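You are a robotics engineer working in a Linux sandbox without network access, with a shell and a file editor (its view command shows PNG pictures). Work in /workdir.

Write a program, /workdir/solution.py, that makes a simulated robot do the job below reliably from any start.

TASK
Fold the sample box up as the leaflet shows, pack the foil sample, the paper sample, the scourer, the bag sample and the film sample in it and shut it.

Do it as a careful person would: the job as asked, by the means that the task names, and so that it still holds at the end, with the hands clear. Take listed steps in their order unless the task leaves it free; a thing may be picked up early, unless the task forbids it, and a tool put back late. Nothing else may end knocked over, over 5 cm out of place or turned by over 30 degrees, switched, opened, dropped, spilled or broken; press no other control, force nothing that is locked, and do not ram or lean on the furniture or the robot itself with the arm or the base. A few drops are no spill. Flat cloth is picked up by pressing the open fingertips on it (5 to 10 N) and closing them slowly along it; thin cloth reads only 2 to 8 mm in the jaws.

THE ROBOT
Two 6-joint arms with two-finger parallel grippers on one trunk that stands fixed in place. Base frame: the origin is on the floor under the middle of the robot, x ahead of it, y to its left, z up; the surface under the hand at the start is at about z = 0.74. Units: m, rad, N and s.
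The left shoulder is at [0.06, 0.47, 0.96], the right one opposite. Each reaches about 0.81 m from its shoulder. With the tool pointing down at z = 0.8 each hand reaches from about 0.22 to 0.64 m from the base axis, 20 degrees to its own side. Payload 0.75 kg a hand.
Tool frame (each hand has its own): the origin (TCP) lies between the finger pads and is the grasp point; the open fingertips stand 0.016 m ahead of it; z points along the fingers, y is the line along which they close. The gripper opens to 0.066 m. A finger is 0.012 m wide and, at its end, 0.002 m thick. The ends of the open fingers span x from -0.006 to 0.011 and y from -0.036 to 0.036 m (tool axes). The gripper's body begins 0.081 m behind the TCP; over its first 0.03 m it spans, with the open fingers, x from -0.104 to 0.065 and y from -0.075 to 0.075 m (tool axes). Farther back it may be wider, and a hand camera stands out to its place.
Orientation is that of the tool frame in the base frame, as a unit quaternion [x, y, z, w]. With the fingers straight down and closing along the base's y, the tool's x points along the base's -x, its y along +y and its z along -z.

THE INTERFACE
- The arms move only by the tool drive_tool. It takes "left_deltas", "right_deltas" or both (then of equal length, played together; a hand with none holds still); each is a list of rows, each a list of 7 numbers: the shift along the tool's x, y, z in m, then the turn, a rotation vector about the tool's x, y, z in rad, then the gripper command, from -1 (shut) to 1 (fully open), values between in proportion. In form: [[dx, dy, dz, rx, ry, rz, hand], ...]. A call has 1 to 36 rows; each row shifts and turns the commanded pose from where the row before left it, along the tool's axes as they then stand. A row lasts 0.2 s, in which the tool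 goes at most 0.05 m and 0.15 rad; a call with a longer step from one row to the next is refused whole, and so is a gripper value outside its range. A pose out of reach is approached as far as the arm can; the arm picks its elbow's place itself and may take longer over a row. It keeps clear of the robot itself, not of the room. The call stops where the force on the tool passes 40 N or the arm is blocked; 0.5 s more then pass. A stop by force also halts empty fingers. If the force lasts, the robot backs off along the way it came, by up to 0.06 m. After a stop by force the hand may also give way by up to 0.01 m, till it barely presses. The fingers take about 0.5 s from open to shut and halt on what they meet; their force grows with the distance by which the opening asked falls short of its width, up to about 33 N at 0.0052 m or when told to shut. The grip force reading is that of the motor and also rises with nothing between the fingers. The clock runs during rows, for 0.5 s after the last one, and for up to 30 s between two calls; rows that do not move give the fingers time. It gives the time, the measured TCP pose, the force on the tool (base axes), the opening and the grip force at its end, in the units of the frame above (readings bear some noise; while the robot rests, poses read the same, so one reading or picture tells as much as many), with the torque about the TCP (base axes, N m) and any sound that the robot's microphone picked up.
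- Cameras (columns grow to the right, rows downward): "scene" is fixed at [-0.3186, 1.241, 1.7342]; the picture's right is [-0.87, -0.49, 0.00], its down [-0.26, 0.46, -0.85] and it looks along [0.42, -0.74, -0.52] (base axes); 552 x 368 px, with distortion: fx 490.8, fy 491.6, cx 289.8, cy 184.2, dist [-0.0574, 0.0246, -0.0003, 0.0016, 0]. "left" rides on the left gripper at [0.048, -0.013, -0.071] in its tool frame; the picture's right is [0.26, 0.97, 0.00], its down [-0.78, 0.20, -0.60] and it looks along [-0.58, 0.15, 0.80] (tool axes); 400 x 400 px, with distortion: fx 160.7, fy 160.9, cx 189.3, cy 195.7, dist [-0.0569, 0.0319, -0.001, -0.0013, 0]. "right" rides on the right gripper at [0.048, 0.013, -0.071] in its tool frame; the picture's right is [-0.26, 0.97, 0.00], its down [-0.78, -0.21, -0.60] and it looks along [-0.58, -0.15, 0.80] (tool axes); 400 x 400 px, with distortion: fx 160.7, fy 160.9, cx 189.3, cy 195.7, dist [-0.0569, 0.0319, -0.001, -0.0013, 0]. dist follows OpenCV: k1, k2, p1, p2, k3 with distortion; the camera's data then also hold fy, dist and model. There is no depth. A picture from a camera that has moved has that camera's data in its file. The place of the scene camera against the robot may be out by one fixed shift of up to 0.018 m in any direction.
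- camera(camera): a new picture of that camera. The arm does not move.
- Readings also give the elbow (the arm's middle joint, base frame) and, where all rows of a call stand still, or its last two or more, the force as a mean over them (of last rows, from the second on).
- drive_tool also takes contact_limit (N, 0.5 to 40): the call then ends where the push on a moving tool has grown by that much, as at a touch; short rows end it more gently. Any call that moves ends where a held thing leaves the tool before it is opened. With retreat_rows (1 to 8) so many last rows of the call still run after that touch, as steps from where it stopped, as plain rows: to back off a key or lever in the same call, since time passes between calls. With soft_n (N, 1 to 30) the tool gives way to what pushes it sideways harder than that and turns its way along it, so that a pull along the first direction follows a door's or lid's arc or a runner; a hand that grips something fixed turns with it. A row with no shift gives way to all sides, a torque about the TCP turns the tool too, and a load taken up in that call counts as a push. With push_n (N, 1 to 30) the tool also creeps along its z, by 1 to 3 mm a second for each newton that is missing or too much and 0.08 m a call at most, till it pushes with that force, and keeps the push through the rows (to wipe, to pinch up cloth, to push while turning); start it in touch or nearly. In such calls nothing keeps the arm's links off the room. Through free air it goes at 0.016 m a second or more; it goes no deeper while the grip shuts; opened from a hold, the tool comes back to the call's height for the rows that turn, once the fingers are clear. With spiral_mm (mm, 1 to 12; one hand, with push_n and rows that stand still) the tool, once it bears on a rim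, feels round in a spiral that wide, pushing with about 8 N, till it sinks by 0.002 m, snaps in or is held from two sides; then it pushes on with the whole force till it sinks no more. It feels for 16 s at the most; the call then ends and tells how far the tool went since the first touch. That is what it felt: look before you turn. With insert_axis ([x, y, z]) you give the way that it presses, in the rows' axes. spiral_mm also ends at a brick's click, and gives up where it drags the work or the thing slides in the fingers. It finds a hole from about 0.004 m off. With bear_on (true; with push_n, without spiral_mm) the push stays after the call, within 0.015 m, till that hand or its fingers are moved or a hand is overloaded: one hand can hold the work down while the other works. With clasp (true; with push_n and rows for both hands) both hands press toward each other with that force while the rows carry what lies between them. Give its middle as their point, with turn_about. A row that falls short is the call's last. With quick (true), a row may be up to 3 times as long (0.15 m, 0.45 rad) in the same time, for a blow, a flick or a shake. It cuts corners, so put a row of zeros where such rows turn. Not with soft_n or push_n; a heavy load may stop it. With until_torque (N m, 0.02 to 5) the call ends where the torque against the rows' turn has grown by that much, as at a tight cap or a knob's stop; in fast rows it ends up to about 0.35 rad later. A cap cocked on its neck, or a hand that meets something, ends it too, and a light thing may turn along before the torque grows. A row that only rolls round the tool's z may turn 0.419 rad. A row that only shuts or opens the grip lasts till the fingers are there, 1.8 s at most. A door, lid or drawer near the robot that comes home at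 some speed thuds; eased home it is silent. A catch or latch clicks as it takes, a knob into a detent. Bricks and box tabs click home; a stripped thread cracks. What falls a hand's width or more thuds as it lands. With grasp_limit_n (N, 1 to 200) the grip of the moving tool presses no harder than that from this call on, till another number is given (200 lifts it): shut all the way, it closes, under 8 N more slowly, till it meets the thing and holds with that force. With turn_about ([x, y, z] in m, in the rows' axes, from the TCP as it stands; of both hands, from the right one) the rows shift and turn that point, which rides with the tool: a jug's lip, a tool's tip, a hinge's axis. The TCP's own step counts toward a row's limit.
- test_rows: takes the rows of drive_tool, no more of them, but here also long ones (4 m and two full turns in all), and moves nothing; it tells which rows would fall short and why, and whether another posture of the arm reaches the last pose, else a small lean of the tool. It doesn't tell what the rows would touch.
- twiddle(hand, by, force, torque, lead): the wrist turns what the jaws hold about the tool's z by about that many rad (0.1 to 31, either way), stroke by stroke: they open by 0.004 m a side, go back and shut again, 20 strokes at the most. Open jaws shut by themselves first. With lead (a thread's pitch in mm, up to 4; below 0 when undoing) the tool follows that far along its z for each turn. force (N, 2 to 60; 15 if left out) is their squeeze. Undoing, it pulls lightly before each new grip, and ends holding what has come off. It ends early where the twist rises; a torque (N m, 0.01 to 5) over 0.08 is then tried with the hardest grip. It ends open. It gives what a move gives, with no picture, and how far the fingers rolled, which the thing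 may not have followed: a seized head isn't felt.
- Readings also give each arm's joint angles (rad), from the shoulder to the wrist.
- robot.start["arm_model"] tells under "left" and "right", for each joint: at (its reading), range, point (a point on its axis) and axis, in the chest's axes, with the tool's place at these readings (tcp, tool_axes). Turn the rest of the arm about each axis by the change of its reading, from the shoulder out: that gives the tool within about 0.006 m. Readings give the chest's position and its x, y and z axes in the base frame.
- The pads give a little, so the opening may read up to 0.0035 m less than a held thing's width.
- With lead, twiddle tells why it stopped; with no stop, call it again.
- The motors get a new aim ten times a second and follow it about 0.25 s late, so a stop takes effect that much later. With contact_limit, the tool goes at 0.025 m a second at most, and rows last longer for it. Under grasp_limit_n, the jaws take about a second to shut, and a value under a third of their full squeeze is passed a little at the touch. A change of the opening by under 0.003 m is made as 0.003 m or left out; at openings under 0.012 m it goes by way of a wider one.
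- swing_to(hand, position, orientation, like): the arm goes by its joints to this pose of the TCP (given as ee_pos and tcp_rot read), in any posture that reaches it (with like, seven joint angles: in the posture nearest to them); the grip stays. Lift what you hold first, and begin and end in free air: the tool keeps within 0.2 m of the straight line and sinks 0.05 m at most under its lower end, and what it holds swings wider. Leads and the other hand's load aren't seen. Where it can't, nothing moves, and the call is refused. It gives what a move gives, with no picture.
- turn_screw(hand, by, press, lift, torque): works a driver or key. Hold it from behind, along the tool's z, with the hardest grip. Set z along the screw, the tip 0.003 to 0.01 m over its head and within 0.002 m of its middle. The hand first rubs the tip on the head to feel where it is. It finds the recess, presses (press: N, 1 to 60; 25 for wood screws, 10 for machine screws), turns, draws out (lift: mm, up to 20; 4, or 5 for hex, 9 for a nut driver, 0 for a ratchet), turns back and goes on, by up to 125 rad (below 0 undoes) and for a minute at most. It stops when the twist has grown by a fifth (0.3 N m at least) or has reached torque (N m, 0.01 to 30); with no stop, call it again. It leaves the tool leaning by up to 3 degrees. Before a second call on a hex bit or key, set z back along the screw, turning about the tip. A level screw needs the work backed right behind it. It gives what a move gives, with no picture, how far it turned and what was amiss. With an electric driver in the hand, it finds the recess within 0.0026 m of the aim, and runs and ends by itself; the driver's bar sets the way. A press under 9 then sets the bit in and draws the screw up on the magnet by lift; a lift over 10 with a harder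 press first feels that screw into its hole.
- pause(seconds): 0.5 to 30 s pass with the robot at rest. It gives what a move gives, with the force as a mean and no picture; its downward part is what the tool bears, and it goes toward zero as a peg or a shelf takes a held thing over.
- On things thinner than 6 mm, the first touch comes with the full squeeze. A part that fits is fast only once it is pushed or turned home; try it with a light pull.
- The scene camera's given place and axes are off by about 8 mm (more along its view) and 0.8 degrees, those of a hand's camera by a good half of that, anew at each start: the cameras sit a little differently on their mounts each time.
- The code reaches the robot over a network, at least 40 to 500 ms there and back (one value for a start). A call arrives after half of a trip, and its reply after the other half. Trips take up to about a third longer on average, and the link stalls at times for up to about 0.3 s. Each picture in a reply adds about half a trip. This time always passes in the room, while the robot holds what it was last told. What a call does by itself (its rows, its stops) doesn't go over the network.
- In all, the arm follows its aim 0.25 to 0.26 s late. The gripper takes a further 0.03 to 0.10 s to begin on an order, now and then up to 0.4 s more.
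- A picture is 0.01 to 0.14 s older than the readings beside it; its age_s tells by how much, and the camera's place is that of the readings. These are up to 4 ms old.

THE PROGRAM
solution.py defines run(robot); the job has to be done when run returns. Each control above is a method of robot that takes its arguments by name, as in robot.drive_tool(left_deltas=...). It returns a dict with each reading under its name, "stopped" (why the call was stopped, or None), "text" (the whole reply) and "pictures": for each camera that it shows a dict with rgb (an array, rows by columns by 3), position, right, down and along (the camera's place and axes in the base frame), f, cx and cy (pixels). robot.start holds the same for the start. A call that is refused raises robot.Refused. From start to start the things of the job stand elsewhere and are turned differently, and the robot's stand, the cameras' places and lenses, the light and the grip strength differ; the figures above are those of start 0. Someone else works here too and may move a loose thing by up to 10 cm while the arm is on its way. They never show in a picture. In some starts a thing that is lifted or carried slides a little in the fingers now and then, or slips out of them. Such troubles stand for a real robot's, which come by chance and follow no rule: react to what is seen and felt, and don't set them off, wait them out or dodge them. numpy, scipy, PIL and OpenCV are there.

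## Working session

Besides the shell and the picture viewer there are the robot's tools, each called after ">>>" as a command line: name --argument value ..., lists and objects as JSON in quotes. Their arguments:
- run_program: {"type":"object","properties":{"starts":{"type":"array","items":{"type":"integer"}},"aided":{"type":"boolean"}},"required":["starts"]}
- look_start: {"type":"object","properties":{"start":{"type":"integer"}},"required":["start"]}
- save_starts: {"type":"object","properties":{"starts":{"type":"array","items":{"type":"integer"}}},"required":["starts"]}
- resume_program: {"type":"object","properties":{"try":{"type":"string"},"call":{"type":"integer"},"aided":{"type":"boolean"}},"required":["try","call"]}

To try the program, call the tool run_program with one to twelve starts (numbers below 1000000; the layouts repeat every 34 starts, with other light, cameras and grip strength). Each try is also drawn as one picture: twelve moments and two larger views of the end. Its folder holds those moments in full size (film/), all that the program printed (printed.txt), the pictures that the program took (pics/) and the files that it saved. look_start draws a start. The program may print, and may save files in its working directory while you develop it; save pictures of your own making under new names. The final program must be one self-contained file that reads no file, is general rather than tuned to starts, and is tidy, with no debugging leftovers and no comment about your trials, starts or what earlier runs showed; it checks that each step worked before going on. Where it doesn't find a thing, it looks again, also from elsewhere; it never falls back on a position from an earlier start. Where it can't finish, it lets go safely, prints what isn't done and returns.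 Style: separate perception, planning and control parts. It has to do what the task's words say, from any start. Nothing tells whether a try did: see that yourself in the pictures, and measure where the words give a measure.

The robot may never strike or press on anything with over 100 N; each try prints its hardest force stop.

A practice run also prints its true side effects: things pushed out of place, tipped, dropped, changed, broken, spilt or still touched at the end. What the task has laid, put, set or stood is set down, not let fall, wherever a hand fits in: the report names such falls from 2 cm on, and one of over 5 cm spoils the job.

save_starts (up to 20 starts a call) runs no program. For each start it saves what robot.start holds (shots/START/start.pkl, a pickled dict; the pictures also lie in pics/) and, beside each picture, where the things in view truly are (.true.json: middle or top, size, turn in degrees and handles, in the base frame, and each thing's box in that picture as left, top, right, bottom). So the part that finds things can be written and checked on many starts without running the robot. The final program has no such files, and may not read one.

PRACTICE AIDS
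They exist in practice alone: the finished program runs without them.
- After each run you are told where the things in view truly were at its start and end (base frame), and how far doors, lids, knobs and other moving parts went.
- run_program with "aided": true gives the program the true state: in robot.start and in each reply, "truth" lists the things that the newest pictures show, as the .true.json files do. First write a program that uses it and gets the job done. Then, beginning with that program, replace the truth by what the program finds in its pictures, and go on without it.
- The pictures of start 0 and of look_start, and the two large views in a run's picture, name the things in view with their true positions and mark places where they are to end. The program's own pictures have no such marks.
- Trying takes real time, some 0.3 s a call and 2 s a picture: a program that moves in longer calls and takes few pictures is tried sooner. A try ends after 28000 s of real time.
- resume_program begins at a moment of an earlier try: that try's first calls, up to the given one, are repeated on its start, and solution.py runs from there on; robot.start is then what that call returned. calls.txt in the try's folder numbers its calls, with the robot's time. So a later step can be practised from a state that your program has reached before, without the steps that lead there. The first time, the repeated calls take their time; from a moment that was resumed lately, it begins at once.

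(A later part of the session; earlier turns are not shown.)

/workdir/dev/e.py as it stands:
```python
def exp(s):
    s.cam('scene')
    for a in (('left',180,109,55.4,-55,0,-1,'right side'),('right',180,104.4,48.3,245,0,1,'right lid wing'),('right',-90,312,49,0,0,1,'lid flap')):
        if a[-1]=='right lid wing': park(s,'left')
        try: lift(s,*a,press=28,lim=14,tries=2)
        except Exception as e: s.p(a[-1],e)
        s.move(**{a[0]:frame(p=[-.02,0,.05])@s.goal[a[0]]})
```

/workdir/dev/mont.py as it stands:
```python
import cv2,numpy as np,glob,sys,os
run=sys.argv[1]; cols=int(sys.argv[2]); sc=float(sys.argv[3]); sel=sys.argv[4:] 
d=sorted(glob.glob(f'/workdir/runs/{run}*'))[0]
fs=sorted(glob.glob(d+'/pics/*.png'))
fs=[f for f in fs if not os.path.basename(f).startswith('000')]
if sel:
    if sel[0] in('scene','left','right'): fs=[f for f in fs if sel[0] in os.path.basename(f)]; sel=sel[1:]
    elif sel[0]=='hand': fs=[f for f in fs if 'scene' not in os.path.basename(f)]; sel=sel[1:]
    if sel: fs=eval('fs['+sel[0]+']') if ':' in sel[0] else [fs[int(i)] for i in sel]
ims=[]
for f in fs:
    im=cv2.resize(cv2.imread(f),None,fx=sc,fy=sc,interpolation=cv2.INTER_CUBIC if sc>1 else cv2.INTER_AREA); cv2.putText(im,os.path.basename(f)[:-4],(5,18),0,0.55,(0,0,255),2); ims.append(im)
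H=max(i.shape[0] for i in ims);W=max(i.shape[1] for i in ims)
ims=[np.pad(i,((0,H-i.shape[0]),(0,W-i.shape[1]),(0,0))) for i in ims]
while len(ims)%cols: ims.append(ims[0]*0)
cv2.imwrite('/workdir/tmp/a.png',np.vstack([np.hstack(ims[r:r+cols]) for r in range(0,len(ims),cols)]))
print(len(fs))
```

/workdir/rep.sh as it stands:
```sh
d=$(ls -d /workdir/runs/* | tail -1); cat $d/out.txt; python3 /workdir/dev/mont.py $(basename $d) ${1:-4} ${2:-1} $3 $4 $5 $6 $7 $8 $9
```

>>> run_program --starts '[8]' --aided true

```text
start 8: the program ran to its end; ended at 120 s after 75 calls; force stops 0; side effects: none; picture: runs/032_start8/film.png
truly, at the start (base frame, m): sample box middle [0.435, 0.021, 0.741], turned -179.0 degrees; foil sample middle [0.352, 0.297, 0.751], turned -5.0 degrees; sample box inside top [0.435, 0.019, 0.743], turned -179.0 degrees; paper sample middle [0.37, 0.386, 0.751], turned -163.0 degrees; scourer middle [0.618, -0.522, 0.751], turned 153.0 degrees; bag sample middle [0.338, -0.469, 0.753], turned 20.0 degrees; film sample middle [0.549, -0.414, 0.753], turned 32.0 degrees; sample box lid flap middle [0.439, -0.315, 0.741], turned to 0.0 degrees (shut 90.0, open 0.0); sample box lid middle [0.437, -0.208, 0.741], turned to 0.0 degrees (shut 90.0, open 0.0); sample box left lid wing middle [0.563, -0.21, 0.741], turned to 0.0 degrees (shut 90.0, open 0.0); sample box right lid wing middle [0.311, -0.213, 0.741], turned to 0.0 degrees (shut 90.0, open 0.0); sample box right side middle [0.298, 0.019, 0.741], turned to 0.0 degrees (shut 90.0, open 0.0); sample box right front ear middle [0.297, 0.134, 0.741], turned to -0.0 degrees (shut 90.0, open 0.0); sample box back wall middle [0.436, -0.096, 0.741], turned to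 -0.0 degrees (shut 90.0, open 0.0); sample box front wall middle [0.433, 0.137, 0.741], turned to -0.0 degrees (shut 90.0, open 0.0); sample box right back ear middle [0.3, -0.096, 0.741], turned to 0.0 degrees (shut 90.0, open 0.0)
truly, at the end (base frame, m): sample box middle [0.424, 0.017, 0.742], turned 176.0 degrees; foil sample middle [0.352, 0.297, 0.751], turned -5.0 degrees; sample box inside top [0.424, 0.015, 0.743], turned 176.0 degrees; paper sample middle [0.37, 0.386, 0.751], turned -163.0 degrees; scourer middle [0.618, -0.522, 0.751], turned 153.0 degrees; bag sample middle [0.338, -0.469, 0.753], turned 20.0 degrees; film sample middle [0.549, -0.414, 0.753], turned 32.0 degrees; sample box lid flap middle [0.399, -0.317, 0.748], turned to 15.8 degrees (shut 90.0, open 0.0); sample box lid middle [0.407, -0.211, 0.741], turned to 0.0 degrees (shut 90.0, open 0.0); sample box right lid wing middle [0.282, -0.205, 0.748], turned to 16.2 degrees (shut 90.0, open 0.0); sample box left lid wing middle [0.532, -0.224, 0.742], turned to 0.1 degrees (shut 90.0, open 0.0); sample box back wall middle [0.415, -0.1, 0.741], turned to -0.0 degrees (shut 90.0, open 0.0); sample box inner wall middle [0.438, 0.194, 0.741], turned to 0.0 degrees (shut 90.0, open 0.0); sample box right back ear middle [0.279, -0.088, 0.742], turned to 0.1 degrees (shut 90.0, open 0.0); sample box wall top middle [0.436, 0.164, 0.741], turned to 0.0 degrees (shut 90.0, open 0.0); sample box left back ear middle [0.552, -0.109, 0.742], turned to 0.0 degrees (shut 90.0, open 0.0)
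truly, parts that move: sample box lid flap turns from 90 (shut) to 0 (open) degrees: 0 at the start, 0 to 39.3 on the way, 15.8 at the end; sample box lid turns from 90 (shut) to 0 (open) degrees: 0 at the start, 0 to 0 on the way, 0 at the end; sample box left lid wing turns from 90 (shut) to 0 (open) degrees: 0 at the start, 0 to 0.1 on the way, 0.1 at the end; sample box right lid wing turns from 90 (shut) to 0 (open) degrees: 0 at the start, 0 to 40.7 on the way, 16.2 at the end; sample box right side turns from 90 (shut) to 0 (open) degrees: 0 at the start, 0 to 9.1 on the way, 0 at the end; sample box right front ear turns from 90 (shut) to 0 (open) degrees: -0 at the start, -0 to -0 on the way, 0 at the end; sample box back wall turns from 90 (shut) to 0 (open) degrees: -0 at the start, -0.1 to -0 on the way, -0 at the end; sample box front wall turns from 90 (shut) to 0 (open) degrees: -0 at the start, -0 to 0.1 on the way, 0 at the end
```

```bash
cd /workdir; sh rep.sh 2 1.5 | cut -c1-100
```

```text
#7 right side shut F [ 1. -7. 23.] g60.5/7 [-0.0] [-2.  0.  2.] -179.0 0 ap291 tip [-135.   55.    0
#9 right side lift F [-16.   7.  26.] g55.6/12 [9.1] [-1. -1.  2.] 178.0 0 ap284 tip [-133.   61.   
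#10 right side lift F [-3.  1. 20.] g23.0/0 [0.0] [-3.  3.  2.] 178.0 0 ap284 tip [-119.   65.    4.
#16 right side shut F [ 2. -9. 23.] g56.7/8 [0.0] [-2. -0.  2.] 179.0 0 ap304 tip [-137.   56.    0.
#18 right side lift F [-6.  2. 22.] g31.1/0 [0.0] [-3.  1.  2.] 176.0 0 ap294 tip [-126.   64.    4.
right side no lift
#27 right lid wing shut F [-7. -3. 22.] g62.1/7 [0.1] [-1. -0.  2.] 176.0 0 ap384 tip [-123. -245.  
#29 right lid wing lift F [-17.  -4.  25.] g61.3/11 [14.1] [-3.  2.  2.] 178.0 0 ap381 tip [-120. -2
#30 right lid wing lift F [-18.  -5.  27.] g61.3/14 [16.4] [-4.  2.  2.] 178.0 0 ap381 tip [-118. -2
#31 right lid wing lift F [-19.  -5.  27.] g61.0/14 [18.4] [-4.  2.  2.] 179.0 0 ap381 tip [-115. -2
#32 right lid wing lift F [-18.  -4.  27.] g60.5/13 [21.7] [-5.  2.  2.] 179.0 0 ap382 tip [-113. -2
#33 right lid wing lift F [-3.  1. 16.] g22.4/0 [5.9] [-8. -7.  2.] 180.0 0 ap394 tip [ -95. -260.  
#39 right lid wing shut F [-6. -4. 25.] g62.1/7 [5.9] [-1. -0.  2.] 177.0 0 ap392 tip [-124. -245.  
#41 right lid wing lift F [-16.  -4.  24.] g59.4/12 [20.1] [-4.  2.  2.] 178.0 0 ap389 tip [-118. -2
#42 right lid wing lift F [-17.  -4.  26.] g59.4/14 [22.1] [-5.  2.  2.] 178.0 0 ap390 tip [-118. -2
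#43 right lid wing lift F [-16.  -3.  24.] g59.1/13 [24.3] [-5.  2.  2.] 179.0 0 ap390 tip [-116. -2
#44 right lid wing lift F [-18.  -2.  24.] g58.6/12 [27.6] [-5.  2.  2.] 179.0 0 ap390 tip [-113. -2
#45 right lid wing lift F [-21.  -2.  30.] g56.4/13 [40.7] [-4.  1.  2.] -179.0 0 ap391 tip [-104. -
#47 right lid wing set F [ 5.  5. -8.] g65.9/0 [16.2] [-2.  1.  2.] -179.0 0 ap373 tip [-124. -241. 
#54 lid flap shut F [-8. -1. 26.] g61.8/8 [0.1] [ 0. -0.  2.] -179.0 0 ap538 tip [  -0. -329.    2.]
#56 lid flap lift F [-12. -11.  25.] g60.8/12 [14.0] [ 0. -0.  2.] -179.0 0 ap511 tip [  -1. -329.  
#57 lid flap lift F [-10. -13.  27.] g60.5/14 [16.2] [ 1. -0.  2.] -179.0 0 ap504 tip [  -1. -328.  
#58 lid flap lift F [ -9. -14.  26.] g60.2/14 [18.2] [4. 1. 2.] -179.0 0 ap497 tip [  -2. -327.    9
#59 lid flap lift F [ -9. -15.  26.] g59.9/13 [21.0] [7. 3. 2.] 180.0 0 ap488 tip [  -2. -325.   10.
#60 lid flap lift F [-3. -8. 20.] g24.0/0 [4.3] [6. 2. 2.] 179.0 0 ap442 tip [  -7. -307.    9.]
#66 lid flap shut F [-3. -1. 28.] g64.8/7 [4.3] [0. 0. 2.] 180.0 0 ap556 tip [   0. -331.    2.]
#68 lid flap lift F [ -8. -11.  23.] g59.7/12 [18.8] [1. 1. 2.] 180.0 0 ap528 tip [  -0. -327.    8.
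#69 lid flap lift F [ -4. -10.  24.] g59.4/14 [21.0] [3. 2. 2.] 179.0 0 ap521 tip [  -1. -327.    8.
#70 lid flap lift F [ -8. -13.  23.] g59.1/13 [22.6] [6. 3. 2.] 179.0 0 ap515 tip [  -1. -325.    9.
#71 lid flap lift F [ -8. -12.  24.] g58.9/12 [26.0] [10.  4.  2.] 178.0 0 ap504 tip [  -2. -323.   
#72 lid flap lift F [ -8. -18.  32.] g57.0/13 [39.3] [19. 10.  2.] 176.0 0 ap463 tip [  -4. -315.   
#74 lid flap set F [  1.   1. -10.] g65.6/0 [15.8] [19. 14.  2.] 176.0 0 ap543 tip [   0. -332.   56
1
```

```bash
cd /workdir; ls; ls dev tmp | head -80; cat mk.sh rep.sh; wc -l dev/*.py
```

```text
dev
mk.sh
pics
rep.sh
runs
shots
solution.py
start0
tmp
dev:
base.py
bundle.py
bundle2.py
dry.py
e.py
flat.py
h1.py
lib0.py
mont.py
rect.py
tmpl.py

tmp:
a.png
cal5.pkl
cal8.pkl
dry
geo.py
kp.py
kp2.py
lay.py
left.png
m0.png
m1.png
m2.png
right.png
scene.png
t.py
t2.py
t3.py
t4.py
cat dev/base.py dev/h1.py dev/e.py > solution.py
d=$(ls -d /workdir/runs/* | tail -1); cat $d/out.txt; python3 /workdir/dev/mont.py $(basename $d) ${1:-4} ${2:-1} $3 $4 $5 $6 $7 $8 $9
   63 dev/base.py
   33 dev/bundle.py
   38 dev/bundle2.py
   34 dev/dry.py
    7 dev/e.py
   72 dev/flat.py
  193 dev/h1.py
   15 dev/lib0.py
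   17 dev/mont.py
   23 dev/rect.py
   29 dev/tmpl.py
  524 total
```

```bash
cd /workdir; cat dev/base.py dev/h1.py
```

```text
import numpy as np, cv2, pickle, time
from scipy.spatial.transform import Rotation as Rot
from scipy.ndimage import map_coordinates
np.set_printoptions(precision=3,suppress=True,linewidth=200)
TABLE=0.74
def rot(axis,deg):
    a=np.radians(deg); c,s=np.cos(a),np.sin(a)
    if axis=='x': return np.array([[1,0,0],[0,c,-s],[0,s,c]])
    if axis=='y': return np.array([[c,0,s],[0,1,0],[-s,0,c]])
    return np.array([[c,-s,0],[s,c,0],[0,0,1.]])
def expm(w): return cv2.Rodrigues(np.asarray(w,float))[0]
def logm(R): return Rot.from_matrix(R).as_rotvec()
def frame(R=None,p=(0,0,0)):
    T=np.eye(4); T[:3,3]=p
    if R is not None: T[:3,:3]=R
    return T
def inv(T): return frame(T[:3,:3].T,-T[:3,:3].T@T[:3,3])
def apply(T,P): return np.asarray(P)@T[:3,:3].T+T[:3,3]
DOWN=np.diag([-1.,1,-1])
SIGN={'left':-1,'right':1}
SHOULDER={'left':np.array([0.06,0.47,0.96]),'right':np.array([0.06,-0.47,0.96])}
UPPER=np.array([0.05955,0,0.3]); FORE=0.3; HAND=0.1998
LIM=np.array([[-3.054,3.054],[-1.815,1.2217],[0.035,3.106],[-3.054,3.054],[-1.8326,2.199],[-3.054,3.054]])
def _ry(a): c,s=np.cos(a),np.sin(a); return np.array([[c,0,s],[0,1,0],[-s,0,c]])
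def _rz(a): c,s=np.cos(a),np.sin(a); return np.array([[c,-s,0],[s,c,0],[0,0,1.]])
def chain(h,q):
    s=SIGN[h]; R1=_rz(s*q[0]); p0=SHOULDER[h]
    p1=p0+R1@_ry(q[1])@UPPER; R3=R1@_ry(q[1]+q[2]); p2=p1+FORE*R3[:,2]
    R4=R3@_rz(s*q[3]); R=R4@_ry(q[4])@_rz(s*q[5])
    axes=np.array([s*R1[:,2],R1[:,1],R1[:,1],s*R3[:,2],R4[:,1],s*R[:,2]])
    return frame(R,p2+HAND*R[:,2]),np.array([p0,p0,p1,p2,p2,p2]),axes
def fk(h,q): return chain(h,q)[0]
def jac(h,q):
    T,P,A=chain(h,q); return np.vstack([np.cross(A,T[:3,3]-P).T,A.T])
def ik(h,T,near=None):
    s=SIGN[h]; w=T[:3,3]-HAND*T[:3,2]-SHOULDER[h]; d=np.linalg.norm(w); u=np.linalg.norm(UPPER)
    if d>u+FORE-1e-4: return None
    az=np.arctan2(w[1],w[0]); off=np.arctan2(UPPER[0],UPPER[2])
    bend=np.arccos(np.clip((d*d-u*u-FORE**2)/(2*u*FORE),-1,1))
    a1=np.arctan2(np.hypot(w[0],w[1]),w[2])-np.arctan2(FORE*np.sin(bend),u+FORE*np.cos(bend))
    M=(_rz(az)@_ry(a1+bend)).T@T[:3,:3]
    sols=[]
    for k in (1,-1):
        q=np.array([s*az,a1-off,bend+off,s*np.arctan2(k*M[1,2],k*M[0,2]),k*np.arccos(np.clip(M[2,2],-1,1)),s*np.arctan2(k*M[2,1],-k*M[2,0])])
        sols.append(q)
    if near is None: return sols[0]
    return min(sols,key=lambda q:np.abs(q-near).max())
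def margin(q): return -1 if q is None else min((q-LIM[:,0]).min(),(LIM[:,1]-q).min())
def pose(r,h): return frame(Rot.from_quat(r[h+'_tcp_rot']).as_matrix(),r[h+'_ee_pos'])
def joints(r,h): return np.delete(np.array(r[h+'_joint angles']),2)
def rows_to(T0,T1,g,n):
    R=T0[:3,:3]; w=logm(R.T@T1[:3,:3])/n; d=(T1[:3,3]-T0[:3,3])/n; out=[]
    for i in range(n):
        out.append([float(v) for v in np.r_[R.T@d,w,g]]); R=R@expm(w)
    return out
def nrows(T0,T1,step=0.04,turn=0.13):
    return int(max(1,np.ceil(np.linalg.norm(T1[:3,3]-T0[:3,3])/step),np.ceil(np.linalg.norm(logm(T0[:3,:3].T@T1[:3,:3]))/turn)))
def cam_frame(c):
    R=np.array([c['right'],c['down'],c['along']],float).T; U,_,V=np.linalg.svd(R); return frame(U@V,c['position'])
def project(c,q):
    z=np.maximum(q[...,2],1e-3); x=np.clip(q[...,0]/z,-2,2);y=np.clip(q[...,1]/z,-2,2)
    k1,k2,p1,p2,k3=c['dist']; r2=x*x+y*y; s=1+k1*r2+k2*r2*r2+k3*r2**3
    return np.stack([c['f']*(x*s+2*p1*x*y+p2*(r2+2*x*x))+c['cx'],c['fy']*(y*s+p1*(r2+2*y*y)+2*p2*x*y)+c['cy']],-1)
CAL8={'left':np.r_[np.radians([0.8,-0.1,0,-3.5,1.6,-4.9,.1,0,0]),.0055,-.0031,-.003,np.radians([.4,-.1,-.2]),.0047,-.0059,-.0014],
 'right':np.r_[np.radians([1.2,0,-.6,-4,-2.3,-3.4,.7,0,0]),.0027,-.0001,.0023,np.radians([-.4,.3,.1]),-.0104,.0017,-.0002]}
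def mount(h):
    s=-SIGN[h]; return cam_frame(dict(right=[.2563*s,.9666,0],down=[-.7763,.2052*s,-.596],along=[-.576,.1528*s,.803],position=[.0477,-.0126*s,-.0712]))
def aim(az,lean,spin=0,side=0):
    """fingers point toward azimuth az, leaning lean deg from straight down; spin about the fingers"""
    return rot('z',az)@rot('x',side)@rot('y',-lean)@DOWN@rot('z',spin)
KP=np.array([50,265,227,10,37,10.])
def grav(h,q):
    T,P,A=chain(h,q)
    pts=[(0.5*(P[1]+P[2]),0.8,1),(0.5*(P[2]+P[3]),0.9,2),(P[3]+0.07*T[:3,2],0.8,4)]
    return np.array([sum(np.cross(p-P[j],[0,0,-9.8*m])@A[j] for p,m,k in pts if k>=j or k==4) for j in range(6)])
def lead(h,q,z,F=np.zeros(3)):
    G=grav(h,q); tau=jac(h,q)[:3].T@F
    bias=np.array([0,-5.5-2.4*G[1],-4.7,-20*G[3],-1.2-12*G[4],0]); fr=np.array([2.8,7.5+1.6*abs(G[1]-tau[1]),7.5,2.8,4.4,2.8])
    if F.any(): fr*=0.6
    return (bias+z*fr)/1000+tau/KP
def interp(T0,T1,t): return frame(T0[:3,:3]@expm(t*logm(T0[:3,:3].T@T1[:3,:3])),T0[:3,3]*(1-t)+T1[:3,3]*t)
class H:
    def __init__(s,robot,cal=CAL8):
        s.robot=robot; s.r=robot.start; s.cal=cal; s.cmd={h:pose(s.r,h) for h in SIGN}; s.g={h:1 if s.r[h+'_finger_gap']>0.06 else -1 for h in SIGN}; s.log=[]; s.T={}; s.note(s.r); s.out=open('out.txt','w'); s.goal={h:s.true(h) for h in SIGN}
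        s.z={h:np.zeros(6) for h in SIGN}; s.qd={h:s.q(h) for h in SIGN}; s.F={h:np.zeros(3) for h in SIGN}; s.trim={h:np.zeros(6) for h in SIGN}; s.n0=0
    def restore(s,run,n):
        L=pickle.load(open('/workdir/runs/%s/log.pkl'%run,'rb')); e=[e for e in L if e[4]==n][0]
        s.cmd,s.g,s.goal,s.z,s.qd,s.F,s.trim,T=e[3]; s.T={**T,**s.T}; s.n0=n; s.r=[x for x in L if x[4]<=n and 'time' in x[2]][-1][2]
    def p(s,*a): print(*a,file=s.out,flush=True)
    def note(s,r):
        for t in r.get('truth',[]): s.T[t['name'].replace('sample box ','')]=t
        s.fresh=[t['name'].replace('sample box ','') for t in r.get('truth',[])]
    def base(s,h):
        x=s.cal[h]; S=frame(p=SHOULDER[h]); return S@frame(expm(x[12:15]),x[15:18])@inv(S)
    def q(s,h): return joints(s.r,h)
    def true(s,h): return s.base(h)@fk(h,s.q(h)+s.cal[h][:6])
    def motor(s,h,T,near):
        q=ik(h,inv(s.base(h))@T,near)
        if q is None or margin(q-s.cal[h][:6])<0.01: raise Exception('unreachable %s %s %s'%(h,T[:3,3],q))
        return q-s.cal[h][:6]
    def call(s,name,**k):
        import copy
        r=getattr(s.robot,name)(**k); s.note(r)
        if 'time' in r: s.r=r
        s.log.append((name,k,r,copy.deepcopy((s.cmd,s.g,s.goal,s.z,s.qd,s.F,s.trim,s.T)),s.n0+len(s.log)+1)); return r
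    def cam(s,*hs):
        for h in hs: s.call('camera',camera=h)
    def swing(s,h,T,like=None):
        q=s.motor(h,T,like); C=fk(h,q); s.z[h]=np.sign(q-s.q(h)); s.cmd[h]=C; s.goal[h]=T; s.qd[h]=q; s.F[h]=np.zeros(3); s.trim[h]=np.zeros(6)
        return s.call('swing_to',hand=h,position=C[:3,3].tolist(),orientation=Rot.from_matrix(C[:3,:3]).as_quat().tolist(),like=np.insert(q,2,0).tolist())
    def move(s,left=None,right=None,gl=None,gr=None,fl=None,fr=None,step=0.028,turn=0.1,wait=0,**kw):
        W={h:(w if isinstance(w,list) else [w]) for h,w in (('left',left),('right',right)) if w is not None}
        for h,g,f in (('left',gl,fl),('right',gr,fr)):
            if g is not None: s.g[h]=g
            if f is not None: s.F[h]=np.array(f,float)
            if (g is not None or f is not None) and h not in W: W[h]=[s.goal[h]]
        path={h:[] for h in W}
        for i in range(max(len(w) for w in W.values())):
            C={h:W[h][min(i,len(W[h])-1)] for h in W}; n=max(nrows(s.goal[h],C[h],step,turn) for h in W)
            for h in W: path[h]+=[interp(s.goal[h],C[h],(k+1)/n) for k in range(n)]; s.goal[h]=C[h]
        cs={h:[] for h in W}
        for h in W:
            for k,T in enumerate(path[h]):
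                q=s.motor(h,T,s.qd[h]); s.z[h]=np.clip(s.z[h]+(q-s.qd[h])/0.0015,-1,1)
                for qq in ([s.qd[h],q] if k==0 else [q]):
                    cs[h].append(fk(h,qq+lead(h,qq,s.z[h],s.F[h])+s.trim[h]))
                s.qd[h]=q
        rows={h:[] for h in W}
        for k in range(len(cs[list(W)[0]])):
            n=max(nrows(s.cmd[h],cs[h][k],0.048,0.145) for h in W)
            for h in W: rows[h]+=rows_to(s.cmd[h],cs[h][k],s.g[h],n); s.cmd[h]=cs[h][k]
        for h in W: rows[h]+=[[0]*6+[s.g[h]]]*wait
        N=len(rows[list(W)[0]])
        for i in range(0,N,36):
            r=s.call('drive_tool',**{h+'_deltas':rows[h][i:i+36] for h in W},**kw)
            if r['stopped'] or 'out of reach' in r['text']:
                s.p('STOP',r['stopped'],[l for l in r['text'].split('\n') if 'reach' in l])
                for h in W: s.cmd[h]=pose(r,h); s.qd[h]=s.q(h); s.goal[h]=s.true(h)
                break
        return r
    def settle(s,*hs,tol=0.0012,n=3):
        for i in range(n):
            bad=[h for h in hs if np.linalg.norm((s.true(h)-s.goal[h])[:3,3])>tol]
            if not bad: break
            for h in bad: s.trim[h]+=0.8*(s.qd[h]-s.q(h)); s.qd[h]=s.q(h)
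            s.move(**{h:s.goal[h] for h in bad})
    def box(s):
        b=s.T['sample box']; return frame(rot('z',(b['yaw']+360)%360-180),[*b['centre'][:2],TABLE])
    def show(s,tag,B,hands=SIGN,parts=(),y=0):
        t=''; f=lambda v,d=0:'('+' '.join('%.*f'%(d,x) for x in v)+')'
        for h in hands:
            T=s.true(h); t+=' %s tip%s err%s F%s g%.0f'%(h[0],f(apply(inv(B)@T,[0.0,y,0.016])*1000),f(B[:3,:3].T@(T-s.goal[h])[:3,3]*1000),f(B[:3,:3].T@s.r[h+'_ft_force']),s.r[h+'_finger_gap']*1000)
        b=s.T['sample box']; ab=lambda n:''.join(w[0] for w in n.split())+('d' if n=='lid' else '')
        s.p('#%d %s t%.0f'%(s.n0+len(s.log),tag,s.r['time']),t,'box',f(apply(inv(B),b['centre'])*1000),b['yaw'],b['tilt'],' '.join('%s=%.0f%s'%(ab(n),s.T[n]['now'],'' if n in s.fresh else '?') for n in parts if n in s.T),*[l for l in s.r['text'].split('\n') if 'sound' in l or 'heard' in l])
def run(robot):
    s=H(robot)
    try: exp(s)
    finally: pickle.dump(s.log,open('log.pkl','wb'))
def tip(B,p,R,y=0,x=0.0):
    R=B[:3,:3]@R; return frame(R,apply(B,np.array(p)/1000)-R@[x,y,0.016])
def straddle(B,out,p,phi,beta,gap,flip,ref='in'):
    """p=(outward,along,z) mm of the inner ('in') or outer finger's lowest tip corner; phi raises the outer finger; beta leans about the closing axis"""
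    L=B@frame(rot('z',out)); y=np.array([flip,0,0.]); z=np.array([0,0,-1.]); R0=np.array([np.cross(y,z),y,z]).T
    R=rot('y',-phi)@rot('x',beta)@R0
    xc=0.0085 if R[2,0]<-0.02 else (-0.0005 if R[2,0]>0.02 else 0.004)
    return tip(L,p,R,(-1 if ref=='in' else 1)*flip*(gap+1)/2000,xc)
def G(gap): return float(np.clip(gap/33-1,-1,1))

def path(s,h,items,F=None,wait=0,**kw):
    """items: (pose,gap mm) one per row"""
    if F is not None: s.F[h]=np.array(F,float)
    rows=[]
    for k,(T,gap) in enumerate(items):
        q=s.motor(h,T,s.qd[h]); s.z[h]=np.clip(s.z[h]+(q-s.qd[h])/0.0015,-1,1)
        C=fk(h,q+lead(h,q,s.z[h],s.F[h])+s.trim[h]); s.qd[h]=q; s.goal[h]=T; s.g[h]=G(gap)
        rows+=rows_to(s.cmd[h],C,s.g[h],nrows(s.cmd[h],C,0.048,0.145)); s.cmd[h]=C
    rows+=[[0]*6+[s.g[h]]]*wait
    for i in range(0,len(rows),36):
        r=s.call('drive_tool',**{h+'_deltas':rows[i:i+36]},**kw)
        if r['stopped'] or 'out of reach' in r['text']:
            s.p('STOP',r['stopped'],[l for l in r['text'].split('\n') if 'reach' in l]); s.cmd[h]=pose(r,h); s.qd[h]=s.q(h); s.goal[h]=s.true(h); break
    return r
H.path=path

def land(s,h,P,zs,gap=66):
    for i,z in enumerate(zs):
        s.move(**{h:P(z)},step=0.025 if i==0 else 0.006)
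        if i<len(zs)-1: s.trim[h]+=0.8*(s.qd[h]-s.q(h)); s.qd[h]=s.q(h)
def hold(s,h,p,az,lean,spin=0,F=14,swing=False):
    B=s.box(); R=aim(az,lean,spin); P=lambda z: tip(B,[p[0],p[1],z],R,0,0.0085 if R[2,0]<0 else -0.0005)
    s.g[h]=1
    if swing: s.swing(h,P(90))
    else: s.move(**{h:P(90)})
    s.move(**{h:P(3)},step=0.025); s.path(h,[(P(3),66)],[0,0,-F]); return P
def unhold(s,h,z=0.09):
    T=s.true(h); s.path(h,[(s.goal[h],66)],[0,0,0]); s.move(**{h:frame(p=[0,0,z])@s.goal[h]})
def rep(s,B,t,h,*parts):
    b=s.T['sample box']; s.p('#%d'%(s.n0+len(s.log)),t,'F',np.round(s.r[h+'_ft_force']),'g%.1f/%.0f'%(s.r[h+'_finger_gap']*1000,s.r[h+'_grasp_force']),[s.T[p]['now'] if p in s.fresh else None for p in parts],np.round(apply(inv(B),b['centre'])*1000),b['yaw'],b['tilt'],*[l for l in s.r['text'].split('\n') if 'sound' in l or 'heard' in l])
def spheres(T,gap,h=None,q=None):
    L=[]
    for k in (1,-1):
        y=gap/2
        L+=[(4,k*(y+2),11,5.5),(4,k*(y+4),0,8),(3,k*(y+7),-14,12),(3,k*(y+10),-30,17)]+[(x,k*(y+12),z,17) for x in (-10,14) for z in (-48,-66)]
    L+=[(x,y,-88,16) for x in (-12,12) for y in np.linspace(-62,62,7)]
    L+=[(55,0,-82,24),(33,0,-90,20),(-70,0,-108,28),(-95,0,-120,30),(-45,0,-100,22),(-12,0,-125,36),(-12,0,-160,36),(0,0,-200,40)]
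    L=np.array(L)/1000; P=apply(T,L[:,:3]); r=L[:,3]
    if q is not None:
        J=chain(h,q)[1]; P=np.vstack([P]+[J[3]+(J[2]-J[3])*t for t in np.linspace(.1,1,8)]); r=np.r_[r,[0.036]*8]
    return P,r
def apart(s):
    (P,r),(Q,t)=[spheres(s.true(h),s.r[h+'_finger_gap']*1000,h,s.q(h)) for h in SIGN]
    return (np.linalg.norm(P[:,None]-Q,axis=2)-r[:,None]-t).min()*1000
def rep(s,B,t,h,*parts):
    b=s.T['sample box']; s.p('#%d'%(s.n0+len(s.log)),t,'F',np.round(s.r[h+'_ft_force']),'g%.1f/%.0f'%(s.r[h+'_finger_gap']*1000,s.r[h+'_grasp_force']),[s.T[p]['now'] if p in s.fresh else None for p in parts],np.round(apply(inv(B),b['centre'])*1000),b['yaw'],b['tilt'],'ap%.0f'%apart(s),'tip',np.round(apply(inv(B)@s.true(h),[0.004,0,.016])*1000),*[l for l in s.r['text'].split('\n') if 'sound' in l or 'heard' in l])
PARK={'left':frame(aim(-30,10,0),[0.36,0.33,0.98]),'right':frame(aim(30,10,0),[0.36,-0.33,0.98])}
def park(s,h): s.swing(h,PARK[h])
def lift(s,h,out,hinge,w,along,beta,flip,part,phi0=-2.8,lim=8.5,press=19,clear=3,top=30,tries=3,swing=True):
    for t in range(tries):
        B=s.box(); a=67-clear-w; s.trim[h]*=0
        def P(z,phi,gap=63): return straddle(B,out,[hinge-a,along,z],phi,beta,gap,flip)
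        def Q(u,z,phi=-3): return straddle(B,out,[hinge+u,along,z],phi,beta,66,flip,'out')
        s.g[h]=1
        if t==0 and swing: s.swing(h,P(90,phi0,66))
        land(s,h,lambda z:P(z,phi0,66),(22,11,3))
        s.path(h,[(P(3,phi0,66),66)],[0,0,-press])
        s.path(h,[(P(3,phi0),0)],wait=4,grasp_limit_n=lim*.65); rep(s,B,part+' shut',h,part)
        s.path(h,[(P(3,-1.5),0)],[0,0,-press])
        for ps in ((-1,0,1,2,3.5,5,6.5,8,10),(11,12),(13,14),(15.5,17),np.arange(19,top+1,2.7)):
            s.path(h,[(P(3,p),0) for p in ps],grasp_limit_n=lim); rep(s,B,part+' lift',h,part)
            if s.r[h+'_finger_gap']<0.052: break
        if s.r[h+'_finger_gap']>0.052:
            s.path(h,[(P(6,top),0)],[0,0,0]); s.path(h,[(P(9,top,66),66)]*2+[(Q(w+6,z,p),66) for z,p in ((36,24),(34,15),(32,6),(40,-2),(55,-2))])
            rep(s,B,part+' set',h,part); return True
        s.path(h,[(P(4,-2),0),(P(20,-2,66),66),(P(45,-2,66),66)],[0,0,0])
    raise Exception('no lift')
def drag(s,x,y,yaw,pl=(0,30),pr=(0,-210),F=14):
    B=s.box(); G_=frame(rot('z',yaw),[x,y,TABLE]); R={'left':aim(0,0,0,-8),'right':aim(0,0,0,8)}; p={'left':pl,'right':pr}
    P=lambda h,B,z: tip(B,[*p[h],z],R[h],0,.004)
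    for h in SIGN: s.g[h]=1; s.swing(h,P(h,B,90))
    s.move(left=P('left',B,3),right=P('right',B,3)); s.move(fl=[0,0,-F],fr=[0,0,-F])
    s.move(left=P('left',G_,3),right=P('right',G_,3),step=0.012,turn=0.04)
    for i in range(3):
        e={h:(P(h,G_,3)-s.true(h))[:3,3]*[1,1,0] for h in SIGN}
        if max(np.linalg.norm(v) for v in e.values())<0.003: break
        s.move(**{h:frame(p=e[h])@s.goal[h] for h in SIGN},step=0.008)
    for h in SIGN: s.goal[h]=s.true(h); s.qd[h]=s.q(h)
    s.move(fl=[0,0,0],fr=[0,0,0]); s.move(**{h:frame(p=[0,0,.09])@s.goal[h] for h in SIGN}); rep(s,G_,'drag','left')
def push(s,h,out,hinge,w,along,beta,flip,part,end=152,rho=0.75):
    B=s.box()
    def Q(u,z,phi=-3): return straddle(B,out,[hinge+u,along,z],phi,beta,66,flip,'out')
    r=lambda t: rep(s,B,part+' '+t,h,part)
    land(s,h,lambda z:Q(w+6,z),(30,5)); r('down')
    k=w/55; arc=[(44,13),(30,22),(10,32),(-5,36)]+[(40*np.cos(np.radians(t))-2,40*np.sin(np.radians(t))+3) for t in np.linspace(115,end,4)]
    for u,z in arc: s.move(**{h:Q(u*k,z*k)},step=0.01); r('arc')
    s.cam('scene')
    s.move(**{h:[Q(-15*k,42*k),Q(12,50),Q(20,90)]},step=0.02); r('off')
```

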